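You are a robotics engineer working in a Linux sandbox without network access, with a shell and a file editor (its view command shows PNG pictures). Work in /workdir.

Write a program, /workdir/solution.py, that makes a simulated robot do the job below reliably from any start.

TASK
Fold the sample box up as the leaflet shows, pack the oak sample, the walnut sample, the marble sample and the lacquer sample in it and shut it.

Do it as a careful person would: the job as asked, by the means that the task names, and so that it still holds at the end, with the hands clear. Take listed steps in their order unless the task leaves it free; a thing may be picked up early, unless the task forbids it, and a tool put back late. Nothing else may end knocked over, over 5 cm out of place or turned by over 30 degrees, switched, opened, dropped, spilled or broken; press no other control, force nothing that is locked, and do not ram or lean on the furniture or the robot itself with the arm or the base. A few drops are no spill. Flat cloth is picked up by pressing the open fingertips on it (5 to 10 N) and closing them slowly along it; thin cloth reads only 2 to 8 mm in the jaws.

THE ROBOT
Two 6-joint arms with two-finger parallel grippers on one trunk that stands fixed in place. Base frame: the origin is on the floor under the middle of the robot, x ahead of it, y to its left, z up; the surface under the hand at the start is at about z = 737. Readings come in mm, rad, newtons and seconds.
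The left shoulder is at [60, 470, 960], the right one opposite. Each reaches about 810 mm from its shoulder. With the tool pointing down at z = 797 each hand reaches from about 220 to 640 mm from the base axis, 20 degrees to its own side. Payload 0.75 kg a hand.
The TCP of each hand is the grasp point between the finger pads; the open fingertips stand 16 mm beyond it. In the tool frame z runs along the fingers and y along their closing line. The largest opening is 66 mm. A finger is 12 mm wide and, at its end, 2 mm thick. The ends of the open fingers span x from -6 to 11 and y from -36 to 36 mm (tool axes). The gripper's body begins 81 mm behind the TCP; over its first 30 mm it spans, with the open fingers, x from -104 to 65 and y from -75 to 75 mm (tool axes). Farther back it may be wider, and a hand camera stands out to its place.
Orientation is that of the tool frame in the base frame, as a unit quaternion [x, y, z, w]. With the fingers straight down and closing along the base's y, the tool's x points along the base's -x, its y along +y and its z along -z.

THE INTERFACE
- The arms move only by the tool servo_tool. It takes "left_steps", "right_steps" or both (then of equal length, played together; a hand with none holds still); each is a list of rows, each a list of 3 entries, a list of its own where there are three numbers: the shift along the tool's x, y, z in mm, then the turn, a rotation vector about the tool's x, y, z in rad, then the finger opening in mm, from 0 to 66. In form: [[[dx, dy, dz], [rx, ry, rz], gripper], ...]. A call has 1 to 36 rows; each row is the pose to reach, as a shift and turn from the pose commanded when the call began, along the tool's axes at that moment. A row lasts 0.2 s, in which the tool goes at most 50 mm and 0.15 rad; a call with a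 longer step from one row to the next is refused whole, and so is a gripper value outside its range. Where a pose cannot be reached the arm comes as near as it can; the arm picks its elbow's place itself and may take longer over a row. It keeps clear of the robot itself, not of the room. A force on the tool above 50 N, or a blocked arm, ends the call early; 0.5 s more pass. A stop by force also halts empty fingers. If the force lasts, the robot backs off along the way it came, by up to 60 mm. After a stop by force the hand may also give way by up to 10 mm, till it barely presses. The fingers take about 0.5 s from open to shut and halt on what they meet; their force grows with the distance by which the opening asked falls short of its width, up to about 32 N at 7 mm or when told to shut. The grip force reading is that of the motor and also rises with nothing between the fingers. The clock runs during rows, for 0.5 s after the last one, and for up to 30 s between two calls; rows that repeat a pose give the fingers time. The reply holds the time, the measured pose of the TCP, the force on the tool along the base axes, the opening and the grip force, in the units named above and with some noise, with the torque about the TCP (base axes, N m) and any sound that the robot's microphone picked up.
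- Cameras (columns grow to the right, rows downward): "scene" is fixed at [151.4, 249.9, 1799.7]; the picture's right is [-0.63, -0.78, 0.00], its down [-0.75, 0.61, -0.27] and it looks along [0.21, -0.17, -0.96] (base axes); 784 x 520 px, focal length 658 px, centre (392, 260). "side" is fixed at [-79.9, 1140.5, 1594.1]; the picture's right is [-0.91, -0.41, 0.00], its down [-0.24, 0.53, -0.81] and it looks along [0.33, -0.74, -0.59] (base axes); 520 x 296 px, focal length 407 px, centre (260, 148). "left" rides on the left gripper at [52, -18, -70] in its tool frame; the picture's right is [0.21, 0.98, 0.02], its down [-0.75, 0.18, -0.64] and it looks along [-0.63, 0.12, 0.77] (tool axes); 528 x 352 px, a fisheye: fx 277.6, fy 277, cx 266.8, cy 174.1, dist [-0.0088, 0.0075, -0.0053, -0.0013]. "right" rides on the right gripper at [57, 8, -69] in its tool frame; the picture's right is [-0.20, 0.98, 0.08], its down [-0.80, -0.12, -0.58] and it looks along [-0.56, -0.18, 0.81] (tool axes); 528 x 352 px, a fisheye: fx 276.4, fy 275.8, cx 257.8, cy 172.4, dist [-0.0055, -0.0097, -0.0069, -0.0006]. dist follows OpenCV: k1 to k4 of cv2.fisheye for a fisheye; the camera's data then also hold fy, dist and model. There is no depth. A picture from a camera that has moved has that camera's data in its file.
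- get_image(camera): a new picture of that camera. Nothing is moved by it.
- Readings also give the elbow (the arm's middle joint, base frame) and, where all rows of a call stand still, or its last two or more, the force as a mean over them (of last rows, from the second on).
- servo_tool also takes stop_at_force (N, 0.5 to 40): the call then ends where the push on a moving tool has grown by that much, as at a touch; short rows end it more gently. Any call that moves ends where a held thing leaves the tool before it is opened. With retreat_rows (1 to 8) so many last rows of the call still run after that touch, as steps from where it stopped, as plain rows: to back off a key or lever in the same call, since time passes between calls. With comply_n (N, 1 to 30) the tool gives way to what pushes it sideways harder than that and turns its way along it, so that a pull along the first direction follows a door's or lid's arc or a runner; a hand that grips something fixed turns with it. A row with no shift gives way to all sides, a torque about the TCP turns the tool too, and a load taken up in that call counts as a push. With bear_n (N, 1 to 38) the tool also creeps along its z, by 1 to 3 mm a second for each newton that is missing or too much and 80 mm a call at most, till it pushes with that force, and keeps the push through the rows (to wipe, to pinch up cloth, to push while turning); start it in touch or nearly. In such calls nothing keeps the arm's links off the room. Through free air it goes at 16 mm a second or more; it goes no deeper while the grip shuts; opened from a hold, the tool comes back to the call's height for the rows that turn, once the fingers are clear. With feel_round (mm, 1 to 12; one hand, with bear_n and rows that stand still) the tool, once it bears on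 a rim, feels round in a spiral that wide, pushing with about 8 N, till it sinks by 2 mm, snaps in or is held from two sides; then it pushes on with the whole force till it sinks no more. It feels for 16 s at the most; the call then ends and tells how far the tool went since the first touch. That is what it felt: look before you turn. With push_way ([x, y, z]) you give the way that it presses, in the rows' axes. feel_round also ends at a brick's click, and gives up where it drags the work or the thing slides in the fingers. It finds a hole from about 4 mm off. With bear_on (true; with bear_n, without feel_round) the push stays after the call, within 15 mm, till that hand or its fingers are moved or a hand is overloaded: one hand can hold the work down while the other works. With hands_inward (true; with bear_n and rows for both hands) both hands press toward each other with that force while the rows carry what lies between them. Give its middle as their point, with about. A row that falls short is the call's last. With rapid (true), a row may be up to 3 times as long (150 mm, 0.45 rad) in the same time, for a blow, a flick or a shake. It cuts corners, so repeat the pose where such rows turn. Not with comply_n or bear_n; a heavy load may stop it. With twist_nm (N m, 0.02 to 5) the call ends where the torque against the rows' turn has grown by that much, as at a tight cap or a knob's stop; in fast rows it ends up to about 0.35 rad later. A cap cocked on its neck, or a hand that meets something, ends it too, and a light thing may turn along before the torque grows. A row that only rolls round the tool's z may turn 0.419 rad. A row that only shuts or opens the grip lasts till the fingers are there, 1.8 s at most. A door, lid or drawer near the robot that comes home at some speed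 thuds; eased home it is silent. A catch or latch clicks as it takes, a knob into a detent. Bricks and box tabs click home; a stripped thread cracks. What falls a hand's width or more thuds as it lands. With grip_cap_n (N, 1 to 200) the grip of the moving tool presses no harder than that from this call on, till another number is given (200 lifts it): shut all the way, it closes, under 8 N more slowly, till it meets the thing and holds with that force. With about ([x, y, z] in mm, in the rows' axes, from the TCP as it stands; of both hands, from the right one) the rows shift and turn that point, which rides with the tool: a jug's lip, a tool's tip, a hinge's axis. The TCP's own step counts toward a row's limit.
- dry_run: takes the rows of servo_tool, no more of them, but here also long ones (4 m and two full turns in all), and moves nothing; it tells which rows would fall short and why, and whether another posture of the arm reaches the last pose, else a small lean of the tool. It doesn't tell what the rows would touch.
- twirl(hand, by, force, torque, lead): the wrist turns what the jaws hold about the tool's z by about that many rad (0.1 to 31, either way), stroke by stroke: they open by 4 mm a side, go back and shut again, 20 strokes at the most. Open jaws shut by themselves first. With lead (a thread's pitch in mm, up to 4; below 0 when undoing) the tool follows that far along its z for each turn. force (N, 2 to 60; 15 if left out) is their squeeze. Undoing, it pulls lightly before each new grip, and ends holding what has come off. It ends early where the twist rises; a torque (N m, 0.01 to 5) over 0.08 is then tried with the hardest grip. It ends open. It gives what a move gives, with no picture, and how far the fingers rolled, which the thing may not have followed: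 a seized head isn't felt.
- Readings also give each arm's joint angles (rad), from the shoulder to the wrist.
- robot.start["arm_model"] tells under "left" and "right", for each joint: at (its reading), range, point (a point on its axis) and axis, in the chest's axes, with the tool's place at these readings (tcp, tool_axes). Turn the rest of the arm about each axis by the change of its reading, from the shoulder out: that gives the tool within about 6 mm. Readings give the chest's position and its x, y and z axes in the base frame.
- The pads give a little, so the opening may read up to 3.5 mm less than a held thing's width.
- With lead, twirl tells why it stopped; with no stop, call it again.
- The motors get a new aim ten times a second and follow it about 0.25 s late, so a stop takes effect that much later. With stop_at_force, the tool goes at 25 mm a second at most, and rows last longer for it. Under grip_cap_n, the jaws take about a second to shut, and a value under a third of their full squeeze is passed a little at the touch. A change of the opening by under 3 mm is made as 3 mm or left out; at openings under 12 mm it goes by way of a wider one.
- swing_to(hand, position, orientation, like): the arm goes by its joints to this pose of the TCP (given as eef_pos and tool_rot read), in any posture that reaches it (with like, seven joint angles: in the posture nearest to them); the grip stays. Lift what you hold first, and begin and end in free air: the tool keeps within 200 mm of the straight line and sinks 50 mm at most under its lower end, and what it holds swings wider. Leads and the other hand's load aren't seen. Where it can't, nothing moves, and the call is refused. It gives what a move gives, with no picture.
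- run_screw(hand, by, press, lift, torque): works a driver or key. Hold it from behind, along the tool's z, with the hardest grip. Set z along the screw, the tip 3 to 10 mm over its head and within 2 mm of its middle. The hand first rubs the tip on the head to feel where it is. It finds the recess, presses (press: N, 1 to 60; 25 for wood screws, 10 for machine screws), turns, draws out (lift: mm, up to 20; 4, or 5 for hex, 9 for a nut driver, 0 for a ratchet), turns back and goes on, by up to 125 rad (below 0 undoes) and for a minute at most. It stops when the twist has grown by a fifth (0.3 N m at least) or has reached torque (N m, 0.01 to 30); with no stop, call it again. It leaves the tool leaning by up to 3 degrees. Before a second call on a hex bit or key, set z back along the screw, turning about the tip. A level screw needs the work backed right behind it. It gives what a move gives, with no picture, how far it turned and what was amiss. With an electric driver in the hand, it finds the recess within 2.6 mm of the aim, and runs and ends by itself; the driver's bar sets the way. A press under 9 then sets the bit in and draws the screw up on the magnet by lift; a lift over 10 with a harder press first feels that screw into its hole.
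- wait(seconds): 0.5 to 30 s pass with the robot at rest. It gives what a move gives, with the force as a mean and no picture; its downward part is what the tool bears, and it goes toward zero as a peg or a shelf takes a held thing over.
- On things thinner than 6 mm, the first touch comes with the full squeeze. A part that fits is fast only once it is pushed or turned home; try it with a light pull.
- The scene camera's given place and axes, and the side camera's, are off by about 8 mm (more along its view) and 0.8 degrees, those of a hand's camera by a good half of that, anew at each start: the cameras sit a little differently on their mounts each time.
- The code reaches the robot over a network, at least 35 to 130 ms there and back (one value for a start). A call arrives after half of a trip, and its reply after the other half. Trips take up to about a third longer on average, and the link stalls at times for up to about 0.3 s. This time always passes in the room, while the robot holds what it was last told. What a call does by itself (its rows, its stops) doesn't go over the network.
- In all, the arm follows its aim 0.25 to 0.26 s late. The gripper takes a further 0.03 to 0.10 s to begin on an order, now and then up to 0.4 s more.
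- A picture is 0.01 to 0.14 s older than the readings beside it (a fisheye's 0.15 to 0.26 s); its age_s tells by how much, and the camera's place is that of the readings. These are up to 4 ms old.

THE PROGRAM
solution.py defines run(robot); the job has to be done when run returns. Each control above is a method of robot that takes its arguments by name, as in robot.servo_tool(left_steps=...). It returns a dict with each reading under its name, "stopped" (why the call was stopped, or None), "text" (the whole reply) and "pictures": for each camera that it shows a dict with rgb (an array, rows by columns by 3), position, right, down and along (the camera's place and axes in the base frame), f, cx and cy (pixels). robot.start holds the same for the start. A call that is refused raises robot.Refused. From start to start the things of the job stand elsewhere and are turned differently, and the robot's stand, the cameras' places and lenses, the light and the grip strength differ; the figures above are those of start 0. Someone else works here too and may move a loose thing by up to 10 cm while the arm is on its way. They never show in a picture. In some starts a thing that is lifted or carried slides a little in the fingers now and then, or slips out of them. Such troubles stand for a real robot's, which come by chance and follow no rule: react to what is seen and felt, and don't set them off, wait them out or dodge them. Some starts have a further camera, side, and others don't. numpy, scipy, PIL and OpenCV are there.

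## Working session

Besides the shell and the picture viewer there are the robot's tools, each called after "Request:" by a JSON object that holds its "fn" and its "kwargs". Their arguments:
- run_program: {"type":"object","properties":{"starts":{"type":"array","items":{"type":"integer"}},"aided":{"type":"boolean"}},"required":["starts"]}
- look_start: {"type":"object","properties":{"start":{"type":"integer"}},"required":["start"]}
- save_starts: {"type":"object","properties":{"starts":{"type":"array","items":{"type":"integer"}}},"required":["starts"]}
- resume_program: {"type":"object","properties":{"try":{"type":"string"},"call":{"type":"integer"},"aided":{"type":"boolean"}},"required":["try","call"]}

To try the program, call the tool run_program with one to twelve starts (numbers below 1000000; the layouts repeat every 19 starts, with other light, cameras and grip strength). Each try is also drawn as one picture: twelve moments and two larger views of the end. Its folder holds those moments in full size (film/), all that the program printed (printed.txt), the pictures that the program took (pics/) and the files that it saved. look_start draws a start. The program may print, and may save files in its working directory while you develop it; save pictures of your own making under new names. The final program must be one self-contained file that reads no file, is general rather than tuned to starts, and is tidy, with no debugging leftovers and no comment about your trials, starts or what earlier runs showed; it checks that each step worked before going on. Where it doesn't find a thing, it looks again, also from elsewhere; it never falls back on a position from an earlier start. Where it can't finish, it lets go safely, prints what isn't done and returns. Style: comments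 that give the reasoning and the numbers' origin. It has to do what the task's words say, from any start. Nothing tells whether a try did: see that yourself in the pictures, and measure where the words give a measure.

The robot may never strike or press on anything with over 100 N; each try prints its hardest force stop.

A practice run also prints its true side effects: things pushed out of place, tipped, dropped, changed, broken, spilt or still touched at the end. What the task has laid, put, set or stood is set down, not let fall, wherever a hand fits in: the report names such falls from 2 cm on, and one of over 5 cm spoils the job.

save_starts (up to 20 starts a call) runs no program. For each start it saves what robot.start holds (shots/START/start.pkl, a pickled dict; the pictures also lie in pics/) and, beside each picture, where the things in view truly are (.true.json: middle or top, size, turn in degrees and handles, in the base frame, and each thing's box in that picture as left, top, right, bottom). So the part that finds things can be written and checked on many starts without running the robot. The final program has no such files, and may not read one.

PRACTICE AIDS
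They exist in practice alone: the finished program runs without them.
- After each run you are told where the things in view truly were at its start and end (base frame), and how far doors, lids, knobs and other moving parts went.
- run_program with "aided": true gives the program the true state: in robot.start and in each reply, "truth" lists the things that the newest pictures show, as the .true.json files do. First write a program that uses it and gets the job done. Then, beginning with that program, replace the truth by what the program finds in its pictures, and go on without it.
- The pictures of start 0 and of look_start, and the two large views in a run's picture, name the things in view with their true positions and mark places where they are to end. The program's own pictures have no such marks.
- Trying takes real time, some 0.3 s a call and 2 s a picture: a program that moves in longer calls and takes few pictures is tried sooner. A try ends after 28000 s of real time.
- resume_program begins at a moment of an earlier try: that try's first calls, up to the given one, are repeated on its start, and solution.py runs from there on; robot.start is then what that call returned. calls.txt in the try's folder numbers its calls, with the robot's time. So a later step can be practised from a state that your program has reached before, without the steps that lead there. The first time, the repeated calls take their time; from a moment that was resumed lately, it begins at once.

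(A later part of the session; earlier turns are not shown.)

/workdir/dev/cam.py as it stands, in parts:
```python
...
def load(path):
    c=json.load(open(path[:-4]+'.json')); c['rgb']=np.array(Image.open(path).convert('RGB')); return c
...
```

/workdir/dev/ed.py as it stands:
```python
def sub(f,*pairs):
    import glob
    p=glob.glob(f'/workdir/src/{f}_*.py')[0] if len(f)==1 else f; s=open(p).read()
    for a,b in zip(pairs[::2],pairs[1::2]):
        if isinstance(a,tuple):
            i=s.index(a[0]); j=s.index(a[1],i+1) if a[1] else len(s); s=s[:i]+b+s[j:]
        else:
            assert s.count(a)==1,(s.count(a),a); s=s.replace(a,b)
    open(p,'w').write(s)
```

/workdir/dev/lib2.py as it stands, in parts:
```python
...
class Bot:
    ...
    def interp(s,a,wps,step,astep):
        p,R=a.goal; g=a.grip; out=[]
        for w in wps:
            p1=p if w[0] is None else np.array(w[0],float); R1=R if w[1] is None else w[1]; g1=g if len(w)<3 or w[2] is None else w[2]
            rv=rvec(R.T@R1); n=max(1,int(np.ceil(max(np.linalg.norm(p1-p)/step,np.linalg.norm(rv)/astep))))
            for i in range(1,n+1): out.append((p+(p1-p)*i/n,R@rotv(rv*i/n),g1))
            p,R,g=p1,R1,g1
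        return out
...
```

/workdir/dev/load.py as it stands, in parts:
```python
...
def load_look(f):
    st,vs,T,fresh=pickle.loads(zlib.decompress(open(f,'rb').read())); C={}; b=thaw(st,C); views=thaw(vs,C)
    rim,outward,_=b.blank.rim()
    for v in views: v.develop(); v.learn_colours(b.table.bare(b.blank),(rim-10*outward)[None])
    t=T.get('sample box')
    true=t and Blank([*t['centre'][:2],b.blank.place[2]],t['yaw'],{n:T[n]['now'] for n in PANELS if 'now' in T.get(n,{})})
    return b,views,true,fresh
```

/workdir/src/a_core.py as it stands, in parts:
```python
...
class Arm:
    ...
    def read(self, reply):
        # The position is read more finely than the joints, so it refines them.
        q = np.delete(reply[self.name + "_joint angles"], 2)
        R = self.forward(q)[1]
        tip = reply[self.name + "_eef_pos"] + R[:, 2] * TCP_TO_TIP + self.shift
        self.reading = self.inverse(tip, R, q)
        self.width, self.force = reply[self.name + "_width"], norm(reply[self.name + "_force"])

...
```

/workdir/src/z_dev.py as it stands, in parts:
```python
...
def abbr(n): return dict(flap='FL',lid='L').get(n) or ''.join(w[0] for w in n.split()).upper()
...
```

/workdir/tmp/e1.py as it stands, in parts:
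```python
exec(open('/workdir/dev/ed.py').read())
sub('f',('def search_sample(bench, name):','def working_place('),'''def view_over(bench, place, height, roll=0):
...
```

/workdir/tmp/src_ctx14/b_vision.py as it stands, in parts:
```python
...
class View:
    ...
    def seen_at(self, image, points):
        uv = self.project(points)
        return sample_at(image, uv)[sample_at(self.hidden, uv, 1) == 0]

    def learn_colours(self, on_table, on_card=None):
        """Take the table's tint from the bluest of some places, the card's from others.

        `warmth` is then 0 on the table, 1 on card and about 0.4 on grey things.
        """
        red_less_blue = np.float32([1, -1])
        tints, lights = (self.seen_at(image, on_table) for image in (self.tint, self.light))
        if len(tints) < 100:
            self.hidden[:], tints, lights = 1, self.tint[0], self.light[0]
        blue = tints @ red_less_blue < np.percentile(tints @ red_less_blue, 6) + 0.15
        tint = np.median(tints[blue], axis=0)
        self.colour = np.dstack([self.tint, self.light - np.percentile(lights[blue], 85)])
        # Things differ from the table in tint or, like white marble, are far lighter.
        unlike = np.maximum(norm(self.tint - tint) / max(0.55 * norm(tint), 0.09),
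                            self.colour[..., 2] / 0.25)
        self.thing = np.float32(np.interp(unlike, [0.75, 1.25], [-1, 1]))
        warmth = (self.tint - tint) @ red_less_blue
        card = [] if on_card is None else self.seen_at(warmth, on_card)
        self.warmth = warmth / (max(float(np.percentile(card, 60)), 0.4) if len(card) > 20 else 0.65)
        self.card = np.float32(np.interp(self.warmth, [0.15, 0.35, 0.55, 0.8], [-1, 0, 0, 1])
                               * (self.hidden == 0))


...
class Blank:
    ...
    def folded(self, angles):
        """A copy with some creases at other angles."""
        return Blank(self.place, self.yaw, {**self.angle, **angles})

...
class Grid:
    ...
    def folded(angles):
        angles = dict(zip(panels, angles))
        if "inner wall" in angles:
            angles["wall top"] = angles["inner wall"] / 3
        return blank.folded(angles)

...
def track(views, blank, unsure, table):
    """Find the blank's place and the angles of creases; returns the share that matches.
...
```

View /workdir/tmp/s.png

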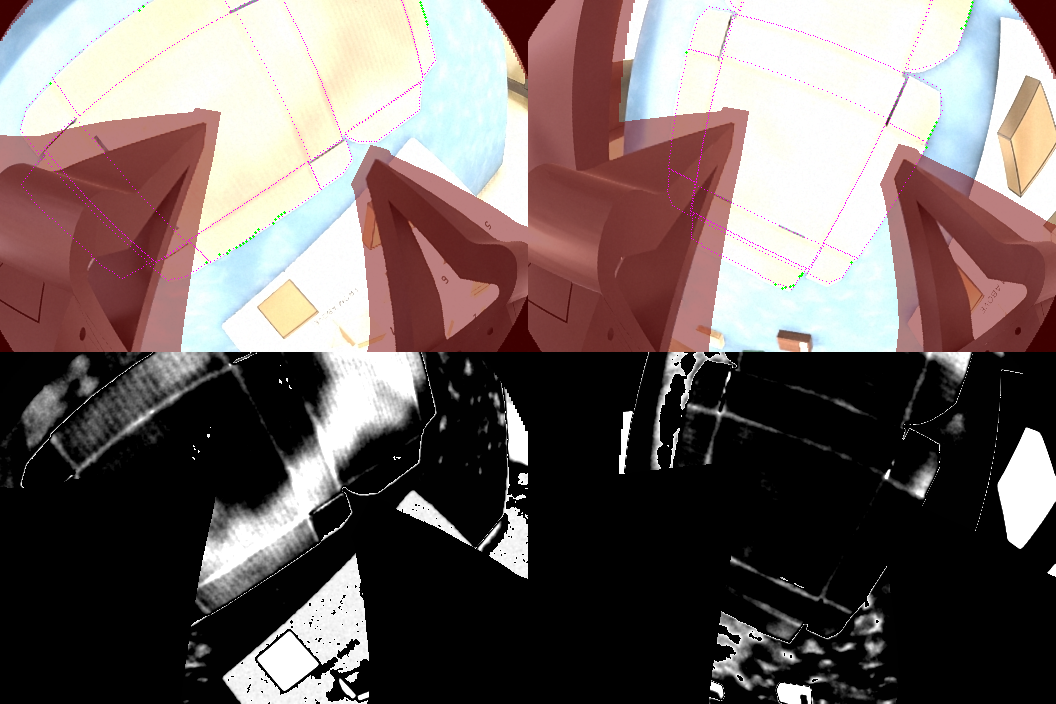

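```bash
cd /workdir && sed -n '/^class View/,/    def learn_colours/p' src/b_vision.py; sed -n '/^def fit/,/^def calibrate/p' src/b_vision.py
```

```text
class View:
    """A picture, the place of its camera, and which pixels the robot itself hides."""

    def __init__(self, picture, rig, arm=None):
        self.arm = arm
        self.rgb = np.asarray(picture["rgb"])
        self.focal = vec(picture["f"], picture.get("fy", picture["f"]))
        self.centre = vec(picture["cx"], picture["cy"]) - 0.5  # to pixel middles
        self.fisheye = list(picture["dist"]) if picture.get("model") == "fisheye" else None
        self.p = vec(*picture["position"])
        self.R = from_rotvec(to_rotvec(vec(picture["right"], picture["down"], picture["along"]).T))
        self.robot_balls = np.vstack([other.balls(other.q, other.width)
                                      for other in rig.arms if other is not arm])
        if arm:
            self.reading, self.width = arm.reading, arm.width
            tip, R = arm.forward(arm.reading)
            self.on_tool = R.T @ (self.p - tip + arm.shift), R.T @ self.R
        self.locate()
        self.develop()

    def locate(self):
        """Place a hand's camera by the arm's calibration."""
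        if self.arm:
            tip, R = self.arm.forward(self.reading + self.arm.offset)
            self.p = tip + R @ (self.on_tool[0] + self.arm.mount[:3])
            self.R = R @ from_rotvec(self.arm.mount[3:]) @ self.on_tool[1]

    def develop(self):
        """Colour ratios, which shadows hardly change, and the mask of hidden pixels."""
        smooth = cv2.GaussianBlur(self.rgb.astype(np.float32), (0, 0), 0.7)
        logs = np.log(smooth + 6)
        self.light = logs.mean(axis=2)
        self.tint = logs[..., ::2] - logs[..., 1:2]  # red and blue against green
        self.red_less_blue = smooth[..., 0] - smooth[..., 2]
        rows, columns = self.light.shape
        pixels = np.dstack(np.meshgrid(np.arange(0.5, columns, 2), np.arange(0.5, rows, 2)))
        rays = self.rays(pixels)
        to_balls = self.robot_balls[:, :3] - self.p
        tangent = np.sqrt(np.maximum(norm(to_balls) ** 2 - (self.robot_balls[:, 3] + 6) ** 2, 0))
        hidden = (rays @ to_balls.T > tangent).any(axis=2)
        for z in (PLATFORM_LOW, PLATFORM_HIGH):
            x = self.p[0] + rays[..., 0] * (z - self.p[2]) / np.minimum(rays[..., 2], -1e-3)
            hidden |= (x < PLATFORM_X + 6) & (self.p[2] > z)
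        if self.fisheye:
            hidden |= norm((pixels - self.centre) / self.focal) > 1.05  # the lens's dark rim
        self.hidden = cv2.resize(hidden.astype(np.float32), (columns, rows))
        self.over_table = np.ones_like(self.hidden)  # till the table has been found
        if self.arm:
            self.hide_fingers()

    def hide_fingers(self):
        tip, R = self.arm.forward(self.reading + self.arm.offset)
        for k in (1, -1):
            rings = []
            for height in np.r_[-4, 0:100:6]:
                across = np.interp(height, [0, 55, 70, 95], [6, 22, 31, 25]) + 4
                thick = np.interp(height, [0, 45, 70], [2, 20, 25]) + 4
                ring = vec(*[(x, k * (self.width / 2 + y), -height)
                             for x in (-across, 0, across) for y in (-3, thick / 2, thick)])
                rings.append(self.project(tip + ring @ R.T))
            for pair in zip(rings, rings[1:]):
                cv2.fillConvexPoly(self.hidden, cv2.convexHull(np.vstack(pair).astype(np.int32)), 1)

    def stretch(self, angle):
        """The fisheye's distortion factor at an angle off its axis."""
        return np.polyval([*self.fisheye[::-1], 1], np.minimum(angle, 1.3) ** 2)

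    def lens(self, points):
        if self.fisheye:
            off_axis = np.hypot(points[..., 0], points[..., 1]) + 1e-9
            angle = np.arctan2(off_axis, points[..., 2])
            scale = angle * self.stretch(angle) / off_axis
        else:
            scale = 1 / np.maximum(points[..., 2], 1)
        return self.centre + self.focal * points[..., :2] * scale[..., None]

    def project(self, points):
        return self.lens((points - self.p) @ self.R)

    def rays(self, uv):
        flat = (uv - self.centre) / self.focal
        size = norm(flat)[..., None] + 1e-9
        angle = size / self.stretch(size / self.stretch(size)) if self.fisheye else np.arctan(size)
        return np.concatenate([flat / size * np.sin(angle), np.cos(angle)], -1) @ self.R.T

    def seen_at(self, image, points):
        uv = self.project(points)
        return sample_at(image, uv)[sample_at(self.hidden, uv, 1) == 0]

    def learn_colours(self, on_table, on_card=None):
def fit(sightings, apply, spread, searches, other_misses=list):
    """Fit blanks to their silhouettes; `sightings` are pairs of a view and a blank.

    `apply(x)` changes blanks or calibrations by x, which is expected to be of the size
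    `spread`; `other_misses()` may give further things to bring within about 1 of zero.
    Returns the numbers of rim points that match and that should.
    """
    def misses(x):
        apply(x * spread)
        rims = {blank: blank.rim() for blank in {blank for _, blank in sightings}}
        out = []
        for (view, blank), edges in zip(sightings, found):
            points, _, faces = rims[blank]
            uv = view.project(points[edges.index] + faces[edges.index] * edges.face * CARD / 2)
            out.append(((uv - edges.uv) * edges.normal).sum(1))
        return np.concatenate([*out, other_misses()])

    x, unit = np.zeros(len(spread)), np.eye(len(spread))
    for search in searches:
        found = [find_edges(view, blank, search) for view, blank in sightings]
        miss, count = misses(x), sum(len(edges.index) for edges in found)
        slopes = np.array([misses(x + 1e-3 * step) - miss for step in unit]).T / 1e-3
        for tolerance in vec(0.6, 0.3, 0.15) * search:
            # Neighbouring points share their errors, so each counts as if 1.5 px off.
            weights = 1 / (1 + (miss / tolerance) ** 2) / max(1.5, tolerance) ** 2
            weights[count:] = 1
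            information = slopes.T * weights @ slopes + unit
            x -= np.linalg.solve(information, slopes.T @ (weights * miss) + x)
            miss = misses(x)
    DEV.fit = dict(found=found, miss=miss)  # DEV
    return (abs(miss[:count]) < 1.6).sum(), sum(edges.due for edges in found)


class Grid:
    """Square cells over a part of the table; rows go along x and columns along y."""

    def __init__(self, low, high, cell):
        self.low, self.cell = vec(*low), cell
        self.xy = np.dstack(np.meshgrid(*(np.arange(a, b, cell) for a, b in zip(low, high)), indexing="ij"))
        self.shape = self.xy.shape[:2]

    def at_height(self, z):
        return np.dstack([self.xy, np.full(self.shape, z)])

    def uv(self, points):
        return ((points[..., :2] - self.low) / self.cell)[..., ::-1]


# All that the hands can reach and what stands just beyond it.
WORK_AREA = Grid((60, -560), (900, 760), 5)


def search_blank(views, blank, yaws):
    """Put the blank where its footprint best matches the views, wherever that is."""
    grid, size = WORK_AREA, 70
    evidence = sum(sample_at(view.card, view.project(grid.at_height(blank.place[2] + CARD))) for view in views)
    evidence = np.pad(np.tanh(evidence), size)
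    rim, best = blank.to_box(blank.rim()[0]), -np.inf
    for yaw in yaws:
        inside = filled((rim @ rot_z(yaw).T)[:, 1::-1] / grid.cell + size, (2 * size + 1,) * 2)
        ring = cv2.dilate(inside, np.ones((11, 11))) - inside
        # A tan floor looks like card as well, so the table round the blank counts more.
        score = cv2.matchTemplate(evidence, np.float32(inside - 2.5 * ring), cv2.TM_CCORR)
        if score.max() > best:
            best, blank.yaw = score.max(), yaw
            blank.place[:2] = grid.xy[np.unravel_index(score.argmax(), score.shape)]


def calibrate(rig, sightings, touches, searches):
```

```bash
cd /workdir && cp src/b_vision.py tmp/b_old.py && python3 - <<'E'
exec(open('/workdir/dev/ed.py').read())
sub('b','''        self.card = np.float32(np.interp(self.warmth, [0.15''','''        # Overexposed card is white, while the table still keeps a little of its blue.
        glare = np.float32(np.interp(self.rgb.max(axis=2), [235, 250], [0, 1]))
        if len(card) > 20 and self.seen_at(glare, on_card).mean() > 0.1:
            self.warmth += glare * (np.clip(1 + self.red_less_blue / 22, 0, 1) - self.warmth)
        self.card = np.float32(np.interp(self.warmth, [0.15''')
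E
cat > tmp/t.py <<'E'
exec(open('/workdir/dev/load.py').read())
import re
for d in sorted(glob.glob('runs/11[678]_*')+glob.glob('runs/122_*')):
    st={}
    for cam in ('left','right','scene'):
        v=[(np.asarray(Image.open(f))[40:200,130:400].max(2)>248).mean() for f in sorted(glob.glob(f'{d}/pics/*_{cam}.png'))[::3]]
        st[cam]=round(max(v),2)
    if max(st.values())>0.2: print(d,st)
out=[]
for f in sorted(glob.glob('runs/118_start37/look_*.pkz')):
    b,views,true,fresh=load_look(f)
    if views[0].arm.name!='left': continue
    k=b.blank.folded({}); s=track(views,k,b.unsure,b.table)
    out.append(f"{f[-7:-4]}:{s:.2f} {(k.place-true.place)[:2].round().astype(int)}"+''.join(f' {abbr(n)}{k.angle[n]-true.angle[n]:+.0f}' for n in b.unsure))
print(' | '.join(out))
E
python3 tmp/t.py
```

```text
runs/116_start14 {'left': np.float64(0.0), 'right': np.float64(0.3), 'scene': np.float64(0.01)}
runs/116_start2 {'left': np.float64(0.38), 'right': np.float64(0.0), 'scene': np.float64(0.18)}
runs/117_start11 {'left': np.float64(0.0), 'right': np.float64(0.22), 'scene': np.float64(0.07)}
runs/118_start24 {'left': np.float64(0.35), 'right': np.float64(0.09), 'scene': np.float64(0.0)}
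runs/118_start37 {'left': np.float64(0.86), 'right': np.float64(0.0), 'scene': np.float64(0.0)}
110:0.90 [-1  5] | 127:0.95 [-1  5] | 169:0.76 [-2  4] | 175:0.92 [-2  5] | 181:0.80 [-2  5] | 227:1.00 [-3  5] LS+6 | 239:1.00 [-2  5] | 258:0.99 [-3  5] LS+0 | 279:0.80 [-2  6] RS+0 | 291:0.99 [-3  4] | 309:0.90 [-3  4] RS+0 | 320:0.98 [-3  4] | 335:0.98 [-2  4] RBE-0 | 352:0.96 [-3  4] LBE-1 | 365:0.97 [-3  5] | 541:0.99 [-2  6] BW+40 L-3 FL-0 | 550:0.94 [-2  5] | 565:0.99 [-2  6] BW+2 L-3 FL+1 RW+2 | 578:0.94 [-1  5] BW+1 L-4 FL-2 LW-1 | 589:0.97 [-1  3] BW-2 L+3 FL-2 | 687:0.89 [-1  4]
```

```bash
cd /workdir && grep -E "^#54[12] " runs/118_start37/log.txt | cut -c1-120; sed -n '/^def spot_blocks/,$p' src/c_table.py; sed -n '/^def take_stock/,/^def view_over/p;/^def search_sample/,/^def working_place/p' src/f_pack.py | grep -v DEV; ls dev/*.py | xargs -n1 basename | tr '\n' ' '
```

```text
#541   look 0.83 [393. -36.] 1 err -2,6,-3,1 WT=90 FL=6
#541 ===== 11 fold the right wing t=1232
#541 held fold the right wing (0, -18, -1) 30 ((0, 0, 2), 0, 0, 1, 66.0) 29 30 False
def spot_blocks(views, grid, z, match):
    """Blocks of a sample's size, the best matches first.

    `match(yaw, outside)` scores every cell of the grid as a block's middle; `outside`
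    tells how far the cells around a block lie beyond its long and its short sides.
    """
    offsets = Grid((-48, -48), (49, 49), grid.cell).xy
    shapes = list(product((0.94, 1, 1.06, 1.12), range(0, 180, 4)))
    scores = [match(yaw, abs(offsets @ rot_z(yaw)[:2, :2]) - SAMPLE_SIZE[:2] * scale / 2) for scale, yaw in shapes]
    score, shape, found = np.max(scores, axis=0), np.argmax(scores, axis=0), []
    while score.max() > 0.55:
        cell = np.unravel_index(score.argmax(), score.shape)
        scale, yaw = shapes[shape[cell]]
        sample = Sample(vec(*grid.xy[cell], z), yaw, SAMPLE_SIZE * scale, None, score.max())
        top = sample_points(sample, Grid((-16, -22), (17, 23), 4).at_height(SAMPLE_SIZE[2]))
        colours = np.vstack([view.seen_at(view.colour, top) for view in views])
        if len(colours):
            found.append(sample._replace(colour=np.median(colours, axis=0)))
        score[norm(grid.xy - sample.p[:2]) < 44] = 0
    return found


def spot_samples(views, table, blank, grid):
    """The samples that lie on the bare table."""
    things = merged(views, grid, [table.z + 2, table.z + SAMPLE_SIZE[2] - 2])
    elsewhere = ((table.read(table.inside, grid.xy) < -8) | (table.read(table.from_stand, grid.xy) == 0)
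                 | (filled(grid.uv(blank.rim()[0]), grid.shape) > 0))
    things[elsewhere] = -0.2

    def match(yaw, outside):
        block = np.interp(outside.max(axis=2), [-2, 1], [1, 0])
        ring = np.interp(outside.max(axis=2), [0, 2, 6, 8], [0, 1, 1, 0])
        return cv2.filter2D(things, -1, 0.65 * block / block.sum() - 0.35 * ring / ring.sum())

    return spot_blocks(views, grid, table.z, match)


def spot_on_card(view, blank, grid):
    """The samples that lie on flat card. Oak has the card's colour, so they are told by their outlines."""
    z, rim = blank.place[2] + CARD, blank.rim()[0]
    uv = view.project(grid.at_height(z + SAMPLE_SIZE[2]))
    dx, dy = np.gradient(sample_at(view.colour, uv) * [1.5, 1.5, 1], grid.cell, axis=(0, 1))
    # Edges as complex numbers: their angle is twice the direction, their size up to 1.
    edges = ((dx + 1j * dy) ** 2).sum(axis=2) / ((dx ** 2 + dy ** 2).sum(axis=2) + 0.02 ** 2)
    hidden = sample_at(view.hidden, uv, 1) > 0

    def match(yaw, outside):
        along = (edges * np.exp(-2j * np.radians(yaw))).real
        sides = np.maximum(1.5 - abs(outside), 0) * (outside[..., ::-1] < 0)
        return np.min([cv2.filter2D(np.where(hidden, 0.4, along * sign), -1, sides[..., k] / sides[..., k].sum())
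                       for k, sign in enumerate((1, -1))], axis=0)

    flat = np.array([blank.height(panel) < 6 for panel in PANELS])[RIM_OWNER, None]
    depth = distance_map(1 - filled(WORK_AREA.uv(np.where(flat, rim, blank.place)), WORK_AREA.shape))
    return [sample for sample in spot_blocks([view], grid, z, match) if Table.read(depth, sample.p) > 15]


def name_samples(found, names):
    """Give each name to the block whose colour fits it, all names taken together."""
    unlike = vec(*[[norm((sample.colour - SAMPLE_COLOURS[name]) * [1, 1, 0.5]) + 0.5 * (1 - sample.score)
                    for sample in found] for name in names]).reshape(len(names), len(found))
    return {names[i]: found[j] for i, j in zip(*linear_sum_assignment(unlike)) if unlike[i, j] < 0.45}
def take_stock(bench):
    """Find the blank, the table, the leaflet's stand and the samples."""
    for arm in bench.rig.arms:
        bench.rest(arm)
    views = [bench.picture()] + [bench.view_from(arm, vec(330, 250 * arm.side, 1170),
                                                 vec(420, 150 * arm.side, TABLE_Z)) for arm in bench.rig.arms]
    for view in views:
        view.learn_colours(WORK_AREA.at_height(TABLE_Z))
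    search_blank(views, bench.blank, range(-180, 180, 4))
    # Views from different heights and rolls tell the joints' errors apart.
    views = bench.survey([(250, 330, 0), (70, 380, -80), (-100, 330, -130),
                          (-280, 380, 0), (-100, 300, 80), (70, 280, 130)])
    scene = bench.picture()
    if place_fixed_camera(scene, bench.blank):
        bench.scene_camera = scene.p, scene.R
        scene.develop()
        views.append(scene)
    bench.table = Table(views, bench.blank)
    bench.rig.obstacles = bench.table.obstacles
    found = spot_samples(views, bench.table, bench.blank, SAMPLE_AREA)
    bench.samples = name_samples(found, list(SAMPLE_COLOURS))
    for name in SAMPLE_COLOURS:
        if name not in bench.samples:
            search_sample(bench, name)


def view_over(bench, place, height, roll=0):
def search_sample(bench, name):
    """Look for a sample all over the table, with more pictures each time, and then on the card."""
    def finds():
        for arm in bench.rig.arms:
            bench.rest(arm)
        views = []
        for y in (None, -300, -50, 150, 400):
            views.append(bench.picture() if y is None else view_over(bench, vec(430, y, TABLE_Z), 390))
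            yield spot_samples(views, bench.table, bench.blank, SAMPLE_AREA)
        for place in bench.blank.to_base([(0, y, 0) for y in (0, -70, 200)]):
            yield spot_on_card(view_over(bench, place, 250), bench.blank, around(place, 150))

    for found in finds():
        found = name_samples([sample for sample in found if not any(norm(sample.p - other.p) < 30
                                                                    for other in bench.packed.values())],
                             [other for other in SAMPLE_COLOURS if other not in bench.packed])
        if name in found:
            bench.samples.update(found)
            return
    raise Setback(f"the {name} sample was not found")


def respot(bench, name, view):
    """Update a sample from a close view; tells how far it lay from where it was thought."""
    old = bench.samples[name].p
    found = (spot_samples([view], bench.table, bench.blank, around(old, 75))
             + spot_on_card(view, bench.blank, around(old, 75)))
    found = [sample for sample in found if norm(sample.p - old) < 35]
    if not found:
        return np.inf
    bench.samples[name] = found[0]
    return norm(found[0].p - old)


def sight_sample(bench, name):
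    """See exactly where a sample lies now, since it may have been moved."""
    for roll in (0, 60, -60):
        if respot(bench, name, view_over(bench, bench.samples[name].p, 230, roll)) < np.inf:
            return
        search_sample(bench, name)
    raise Setback(f"the {name} sample was not recognised from close by")


def working_place(bench, wanted):
build.py cam.py e1.py e10.py e11.py e12.py e13.py e14.py e15.py e16.py e17.py e18.py e19.py e2.py e20.py e21.py e22.py e23.py e24.py e25.py e26.py e3.py e4.py e5.py e6.py e7.py e8.py e9.py ed.py f1.py front.py jfit.py jl.py kin.py kin0.py kin3.py lib0.py lib1.py lib2.py load.py maps.py mk.py off.py ov.py ov_fn.py plan.py plot.py prim.py pry2.py pry3.py pry4.py sheet.py slide.py sum.py tip.py trk.py vis0.py 
```

```bash
cd /workdir && wc -l src/*.py && cat src/c_table.py
```

```text
   538 src/a_core.py
   495 src/b_vision.py
   157 src/c_table.py
   300 src/d_bench.py
   577 src/e_fold.py
   434 src/f_pack.py
    65 src/g_run.py
    95 src/z_dev.py
  2661 total


# ---------------------------------------------------------------- table and samples

def merged(views, grid, heights):
    """Map of 1 where things lie at all of the heights, -1 for bare table, 0 for unseen."""
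    total = weights = 1e-9
    for view in views:
        places = [view.project(grid.at_height(z)) for z in heights]
        seen = np.all([sample_at(view.hidden, uv, 1) == 0 for uv in places], axis=0)
        # A near camera shows more detail.
        weight = seen * (view.focal[0] / norm(grid.at_height(heights[0]) - view.p)) ** 4
        total = total + weight * np.min([sample_at(view.thing, uv) for uv in places], axis=0)
        weights = weights + weight
    return np.float32(total / weights * (weights > 1e-6))


def distance_map(mask):
    return WORK_AREA.cell * ndimage.distance_transform_edt(mask == 0)


def largest_part(mask):
    labels, count = ndimage.label(mask)
    return labels == 1 + np.argmax(np.bincount(labels.ravel(), minlength=2)[1:]) if count else mask


def stand_balls(stand, table_z):
    """Balls over the stand's footprint and along its rim.

    It rises by 265 mm over 193 mm from its foot, the longest edge that faces the robot.
    """
    spots, cells = WORK_AREA.xy[stand], np.argwhere(stand)
    depths = [spots @ cos_sin(bearing(spots.mean(axis=0)) + turn) for turn in range(-60, 61, 2)]
    depth = max((depth - depth.min() for depth in depths), key=lambda depth: (depth < 15).sum())
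    on_rim = ~ndimage.binary_erosion(stand)[stand] & (cells % 3 == 0).any(axis=1)
    chosen = ((cells % 4 == 0).all(axis=1) | on_rim) & (depth < 193) & (spots[:, 0] < 760)
    return vec(*[(*spot, table_z + z, 14) for spot, top in zip(spots[chosen], 1.4 * depth[chosen])
                 for z in np.arange(top - 6, -7, -60)[:2]]).reshape(-1, 4)


class Table:
    """Where the table's top is, and what stands on it besides the blank and the samples."""

    def __init__(self, views, blank):
        grid = WORK_AREA
        self.z = blank.place[2]
        things = merged(views, grid, [self.z])
        covered = ndimage.binary_dilation(filled(grid.uv(blank.rim()[0]), grid.shape))
        bare = ndimage.binary_opening(things < -0.3, iterations=2)
        bare &= largest_part(bare | ndimage.binary_dilation(covered, iterations=2))
        top = np.zeros(grid.shape, np.uint8)
        cv2.fillConvexPoly(top, cv2.convexHull(np.argwhere(bare | covered)[:, ::-1].astype(np.int32)), 1)
        # Distance from the table's edge, negative beyond it.
        self.inside = distance_map(1 - top) - distance_map(top)
        # Whatever is wider than two samples is the leaflet's stand.
        stand = ndimage.binary_closing(things > 0.3, iterations=1) & (top > 0) & ~covered
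        stand &= ndimage.binary_dilation(ndimage.binary_erosion(stand, iterations=10),
                                         np.ones((3, 3)), iterations=14)
        stand = ndimage.binary_fill_holes(stand)
        stand[-1, -1] = True  # so that distances exist even without a stand
        self.from_stand = distance_map(stand)
        self.obstacles = stand_balls(stand, self.z)

    def bare(self, blank):
        """Points of the top that neither the blank nor the stand cover."""
        covered = filled(WORK_AREA.uv(blank.rim()[0]), WORK_AREA.shape)
        return WORK_AREA.at_height(self.z)[(self.inside > 5) & (self.from_stand > 10) & (covered == 0)][None]

    @staticmethod
    def read(distances, points):
        cells = np.round(WORK_AREA.uv(points)[..., ::-1]).astype(int)
        cells = np.clip(cells, 0, np.subtract(WORK_AREA.shape, 1))
        return distances[cells[..., 0], cells[..., 1]]


# `yaw` is the bearing of a sample's short sides, along which the jaws close on it.
Sample = namedtuple("Sample", "p yaw size colour score")
SAMPLE_SIZE = vec(47, 60, 18)
SAMPLE_AREA = Grid((150, -540), (780, 700), 3)
# Red and blue against green, and lightness against the table, as logarithms; these
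# are means over pictures in various light. The order is the one of the task.
SAMPLE_COLOURS = {"oak": vec(0.13, -0.32, 0.3), "walnut": vec(0.25, -0.26, -0.3),
                  "marble": vec(0, -0.03, 0.52), "lacquer": vec(-0.27, -0.16, 0.03)}


def sample_points(sample, offsets):
    """Points given along a sample's short side, its long side and up from its foot."""
    return sample.p + np.asarray(offsets, float) @ rot_z(sample.yaw).T


def sample_balls(samples):
    middles = [sample_points(sample, list(product((-13, 13), (-20, 0, 20), [5]))) for sample in samples]
    return np.vstack([NO_BALLS] + [np.column_stack([points, np.full(6, 16)]) for points in middles])


def spot_blocks(views, grid, z, match):
    """Blocks of a sample's size, the best matches first.

    `match(yaw, outside)` scores every cell of the grid as a block's middle; `outside`
    tells how far the cells around a block lie beyond its long and its short sides.
    """
    offsets = Grid((-48, -48), (49, 49), grid.cell).xy
    shapes = list(product((0.94, 1, 1.06, 1.12), range(0, 180, 4)))
    scores = [match(yaw, abs(offsets @ rot_z(yaw)[:2, :2]) - SAMPLE_SIZE[:2] * scale / 2) for scale, yaw in shapes]
    score, shape, found = np.max(scores, axis=0), np.argmax(scores, axis=0), []
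    while score.max() > 0.55:
        cell = np.unravel_index(score.argmax(), score.shape)
        scale, yaw = shapes[shape[cell]]
        sample = Sample(vec(*grid.xy[cell], z), yaw, SAMPLE_SIZE * scale, None, score.max())
        top = sample_points(sample, Grid((-16, -22), (17, 23), 4).at_height(SAMPLE_SIZE[2]))
        colours = np.vstack([view.seen_at(view.colour, top) for view in views])
        if len(colours):
            found.append(sample._replace(colour=np.median(colours, axis=0)))
        score[norm(grid.xy - sample.p[:2]) < 44] = 0
    return found


def spot_samples(views, table, blank, grid):
    """The samples that lie on the bare table."""
    things = merged(views, grid, [table.z + 2, table.z + SAMPLE_SIZE[2] - 2])
    elsewhere = ((table.read(table.inside, grid.xy) < -8) | (table.read(table.from_stand, grid.xy) == 0)
                 | (filled(grid.uv(blank.rim()[0]), grid.shape) > 0))
    things[elsewhere] = -0.2

    def match(yaw, outside):
        block = np.interp(outside.max(axis=2), [-2, 1], [1, 0])
        ring = np.interp(outside.max(axis=2), [0, 2, 6, 8], [0, 1, 1, 0])
        return cv2.filter2D(things, -1, 0.65 * block / block.sum() - 0.35 * ring / ring.sum())

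    return spot_blocks(views, grid, table.z, match)


def spot_on_card(view, blank, grid):
    """The samples that lie on flat card. Oak has the card's colour, so they are told by their outlines."""
    z, rim = blank.place[2] + CARD, blank.rim()[0]
    uv = view.project(grid.at_height(z + SAMPLE_SIZE[2]))
    dx, dy = np.gradient(sample_at(view.colour, uv) * [1.5, 1.5, 1], grid.cell, axis=(0, 1))
    # Edges as complex numbers: their angle is twice the direction, their size up to 1.
    edges = ((dx + 1j * dy) ** 2).sum(axis=2) / ((dx ** 2 + dy ** 2).sum(axis=2) + 0.02 ** 2)
    hidden = sample_at(view.hidden, uv, 1) > 0

    def match(yaw, outside):
        along = (edges * np.exp(-2j * np.radians(yaw))).real
        sides = np.maximum(1.5 - abs(outside), 0) * (outside[..., ::-1] < 0)
        return np.min([cv2.filter2D(np.where(hidden, 0.4, along * sign), -1, sides[..., k] / sides[..., k].sum())
                       for k, sign in enumerate((1, -1))], axis=0)

    flat = np.array([blank.height(panel) < 6 for panel in PANELS])[RIM_OWNER, None]
    depth = distance_map(1 - filled(WORK_AREA.uv(np.where(flat, rim, blank.place)), WORK_AREA.shape))
    return [sample for sample in spot_blocks([view], grid, z, match) if Table.read(depth, sample.p) > 15]


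def name_samples(found, names):
    """Give each name to the block whose colour fits it, all names taken together."""
    unlike = vec(*[[norm((sample.colour - SAMPLE_COLOURS[name]) * [1, 1, 0.5]) + 0.5 * (1 - sample.score)
                    for sample in found] for name in names]).reshape(len(names), len(found))
    return {names[i]: found[j] for i, j in zip(*linear_sum_assignment(unlike)) if unlike[i, j] < 0.45}
```

```bash
cd /workdir && cat src/g_run.py && cat dev/mk.py && cat src/z_dev.py
```

```text
# ---------------------------------------------------------------- the job

def refine_calibration(bench):
    """Add close views of the blank where the hands will work on it."""
    bench.survey([(-130, 220, 0), (0, 300, 70), (200, 230, -60)])


# What to do, where the box has to be for it, and how.
STEPS = [
    ("find the blank and the samples", None, take_stock),
    ("calibrate the hands", LEFT_PLACE, refine_calibration),
    *[(f"fold the {side}", LEFT_PLACE, fold_side, side) for side in SIDES],
    *[(f"fold the {ear}", LEFT_PLACE, fold_ear, ear) for ear in ("right back ear", "left back ear")],
    ("calibrate the hands again", RIGHT_PLACE, refine_calibration),
    *[(f"fold the {ear}", RIGHT_PLACE, fold_ear, ear) for ear in ("right front ear", "left front ear")],
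    ("fold and lock the front wall", RIGHT_PLACE, fold_front),
    ("raise the back wall", RIGHT_PLACE, raise_back_wall),
    ("fold the right wing", RIGHT_PLACE, fold_in_jaws, "right wing", (120, 266), 96, 86),
    ("fold the left wing", RIGHT_PLACE, fold_in_jaws, "left wing", (-120, 266), 96, 86),
    ("fold the flap", RIGHT_PLACE, fold_in_jaws, "flap", (0, 318), 68, 55, 25),
    *[(f"pack the {name} sample", None, pack, name) for name in SAMPLE_COLOURS],
    ("shut the box", None, shut_lid),
]
TRIES = 12


def attempt(bench, place, step, *arguments):
    """Do a step; after a setback let go, see how the box stands and try again."""
    leeway = 25
    for count in range(TRIES):
        bench.setbacks = count
        try:
            if count:
                bench.let_go()
                if bench.table:
                    bench.look_again()
            if place:
                slide_box(bench, place, leeway)
            return step(bench, *arguments)
        except Setback as setback:
            DEV.log("SETBACK", setback)  # DEV
            if DEV.give_up(setback): raise GiveUp(setback)  # DEV
            if count == TRIES - 1:
                raise GiveUp(setback) from None
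            leeway = 10 if isinstance(setback, OutOfReach) or count % 3 == 2 else 25


def run(robot):
    bench = Bench(robot)
    bench = DEV.begin(bench)  # DEV
    for index, (what, *how) in enumerate(STEPS):
        if DEV.step(bench, index, what): continue  # DEV
        try:
            attempt(bench, *how)
        except GiveUp as reason:
            print(f"Could not {what}: {reason}.")
            break  # DEV
            print("Not done:", "; ".join(entry[0] for entry in STEPS[index:]))
            break
    try:
        bench.let_go()
    except Setback as setback:
        print(f"The hands could not be drawn back: {setback}.")
"""mk.py [final] [extra.py|code|state_N.pkz] : build solution.py from src/*.py"""
import sys,glob,re,base64,pickle,zlib
final='final' in sys.argv
src=''.join(open(f).read() for f in sorted(glob.glob('/workdir/src/[a-y]_*.py')))
if final: src=''.join(l for l in src.splitlines(True) if not l.rstrip().endswith('# DEV'))
else:
    src+=open('/workdir/src/z_dev.py').read()
    for a in sys.argv[1:]:
        if a.endswith('.pkz'): d=open(a,'rb').read(); src+=f'\nDEV.STATE={base64.b64encode(d)!r}\n'; print('resume at call',pickle.loads(zlib.decompress(d))[2])
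        else: src+='\n'+(open(a).read() if a.endswith('.py') else a)+'\n'
open('/workdir/solution.py','w').write(src); compile(src,'solution.py','exec'); print(len(src.splitlines()),'lines')
import pickle, time, zlib, base64, traceback
def freeze(o,top=False):
    if isinstance(o,Arm) and not top: return ('@arm',o.name)
    if isinstance(o,Rig): return ('@rig',[freeze(a.__dict__) for a in o.arms],{k:v for k,v in o.__dict__.items() if k not in('robot','arms','left','right')})
    if isinstance(o,View): return ('@obj','View',freeze({k:v for k,v in o.__dict__.items() if k in 'arm rgb focal centre fisheye p R robot_balls reading width on_tool'.split()}))
    if isinstance(o,(Bench,Blank,Table)): return ('@obj',type(o).__name__,freeze({k:v for k,v in o.__dict__.items() if k!='sightings'}))
    if isinstance(o,Way): return None
    if hasattr(o,'_fields'): return ('@nt',type(o).__name__,[freeze(x) for x in o])
    if isinstance(o,dict): return {k:freeze(v) for k,v in o.items()}
    if isinstance(o,(list,tuple)): return type(o)(freeze(x) for x in o)
    if isinstance(o,np.ndarray): return o.astype(np.float16) if o.size>20000 and o.dtype==float else o.copy()
    return o
def thaw(o,C):
    if isinstance(o,tuple) and o and isinstance(o[0],str) and o[0][:1]=='@':
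        if o[0]=='@arm': return getattr(C['rig'],o[1])
        if o[0]=='@nt': return globals()[o[1]](*thaw(o[2],C))
        if o[0]=='@rig':
            r=C['rig']=Rig.__new__(Rig); r.__dict__.update(o[2]); r.robot=C.get('robot'); r.arms=[Arm.__new__(Arm) for _ in o[1]]; r.left,r.right=r.arms
            for a,d in zip(r.arms,o[1]): a.__dict__.update(thaw(d,C))
            return r
        k=globals()[o[1]]; x=k.__new__(k); x.__dict__.update(thaw(o[2],C))
        if k is Bench: [a.__dict__.setdefault('drift',np.zeros(3)) for a in x.rig.arms]
        if k is Bench: x.sightings=[]; x.__dict__.setdefault('touches',[]); x.setbacks=0; x.__dict__.setdefault('last_unsure',{}); x.__dict__.setdefault('put_aside',set()); x.unsure=x.unsure if isinstance(x.unsure,dict) else {n:x.blank.angle[n]+25 for n in x.unsure}
        return x
    if isinstance(o,dict): return {k:thaw(v,C) for k,v in o.items()}
    if isinstance(o,(list,tuple)): return type(o)(thaw(x,C) for x in o)
    if isinstance(o,np.ndarray) and o.dtype==np.float16: return o.astype(float)
    return o
def abbr(n): return dict(flap='FL',lid='L').get(n) or ''.join(w[0] for w in n.split()).upper()
class Dev:
    n=0; truth={}; f=None; t=0; STATE=None; first=0; last=99; cheat=False; k=0; match=None; quiet=('plan press','plan look','plan rest','plan take','plan fold','plan raise','plan swing')
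    def log(s,*a):
        if ' '.join(map(str,a[:2])).startswith(s.quiet): return
        if s.f is None: s.f=open('log.txt','w')
        with np.printoptions(precision=1,suppress=True,linewidth=250): print(f'#{s.n}',*a,file=s.f,flush=True)
    def reply(s,control,r):
        s.n+=1; s.t=r.get('t',s.t); s.take(r); s.force={k:r.get(k+'_force',s.force.get(k)) for k in('left','right','left_grip','right_grip')}
        for l in r['text'].split('\n'):
            if l and not l.startswith(('t:','left_','right_','chest','left joints','right joints','taken','stops so far','every row')): s.log('!!',control,l[:160])
    def take(s,r):
        s.fresh={t['name'].replace('sample box ','').replace('lid ',''):dict(t,n=s.n) for t in r.get('truth',[])}; s.truth=dict(s.truth,**s.fresh)
    def save(s,name,obj): open(name+'.pkz','wb').write(zlib.compress(pickle.dumps(obj),1))
    def slow(s,b,arm,poses,cams=(),**k):
        for i,p in enumerate(poses):
            b.rig.move(arm,[p],**k); s.state(b,f'{i} F{np.round(s.force[arm.name]).astype(int)}',arm)
            for c in cams: b.rig.call('get_image',camera=c)
    jf=None
    def moved(s,a,free):
        if s.jf is None: s.jf=open('joints.txt','w')
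        print(s.n,a.side,int(free),int(a.command_known),*np.r_[a.goal_q,a.q,a.command+a.offset,a.heading,a.trim,a.push,a.lead(a.q,0)].round(5),file=s.jf,flush=True)
    def mark(s,b,i,name): s.save(name,(freeze(b),i,s.n,s.truth))
    force={}
    def begin(s,b):
        s.take(b.rig.robot.start)
        if s.STATE:
            st,s.first,s.n,s.truth=pickle.loads(zlib.decompress(base64.b64decode(s.STATE))); b=thaw(st,dict(robot=b.rig.robot))
        return b
    def step(s,b,i,what):
        if not s.first<=i<=s.last+1: return True
        s.save(f'state_{i}',(freeze(b),i,s.n,s.truth)); s.log('=====',i,what,f't={s.t:.0f}'); return i>s.last
    setbacks=0; patience=4
    def give_up(s,e):
        s.setbacks+='sample' not in str(e); return s.setbacks>=s.patience
    def off(s,k):
        t=s.truth.get('sample box')
        if not t: return ''
        d=-k.to_box(vec(*t['centre'][:2],t['foot_top_z'][0]))
        return f"err {d[0]:.0f},{d[1]:.0f},{d[2]:.0f},{wrap(k.yaw-t['yaw']):.0f}".replace('-0','0')+(f" tilt{t['tilt']}" if t['tilt'] else '')
    said={}; pull=0; tips=False
    def angles(s,k=None):
        out=[]
        for n in PANELS:
            t=s.fresh.get(n,{}).get('now')
            if t is None: continue
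            bad=k and abs(k.angle[n]-t)>3.5
            if abs(t-s.said.get(n,0))>1.9 or bad: s.said[n]=t; out.append(f"{abbr(n)}={t:.0f}"+(f"(est {k.angle[n]:.0f})" if bad else ''))
        return ' '.join(out)
    def state(s,b,tag,a):
        B=rot_z(b.blank.yaw); f=lambda v:','.join(str(round(x)) for x in v)
        s.log(' ',tag,f'lag {f((a.pose.p-a.goal.p)@B)} push {f(a.push@B)} w{a.width:.1f} F{a.force:.0f}',s.off(b.blank),s.angles(),*([b.blank.to_box(a.pose.p+k*a.pose.R[:,1]*a.width/2) for k in(1,-1)] if s.tips else []))
    def sample(s,name,x,old):
        t=s.truth.get(name+' sample'); s.log('  sample',name,x.p[:2],'moved',round(norm(x.p-old)),round(float(x.score),2),*(['err',x.p[:2]-t['centre'][:2],round(wrap(2*(x.yaw-t['yaw']))/2)] if t else []))
    def before(s,b,views):
        s.fresh={k:t for k,t in s.truth.items() if t['n']>s.n-2*len(views)}
        s.save(f'look_{s.n:04d}',(freeze(b),freeze(views),s.truth,list(s.fresh)))
        if s.cheat:
            for n in PANELS:
                if 'now' in s.fresh.get(n,{}): b.blank.angle[n]=float(s.fresh[n]['now'])*(abs(s.fresh[n]['now'])>1)
            if 0<b.blank.angle['wall top']+b.blank.angle['inner wall']<50: b.blank.angle['inner wall']+=b.blank.angle['wall top']; b.blank.angle['wall top']=0
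            b.unsure={}
    def after(s,k,share):
        est=' '.join(f"{abbr(n)}={k.angle[n]:.0f}" for n in PANELS if abs(k.angle[n]-s.said.get(n,0))>1.9)
        s.log('  look',f'{share:.2f}',k.place[:2].round(),round(k.yaw),s.off(k),s.angles(k) if s.truth else est)
        if not s.truth: s.said.update(k.angle)
DEV=Dev()
```

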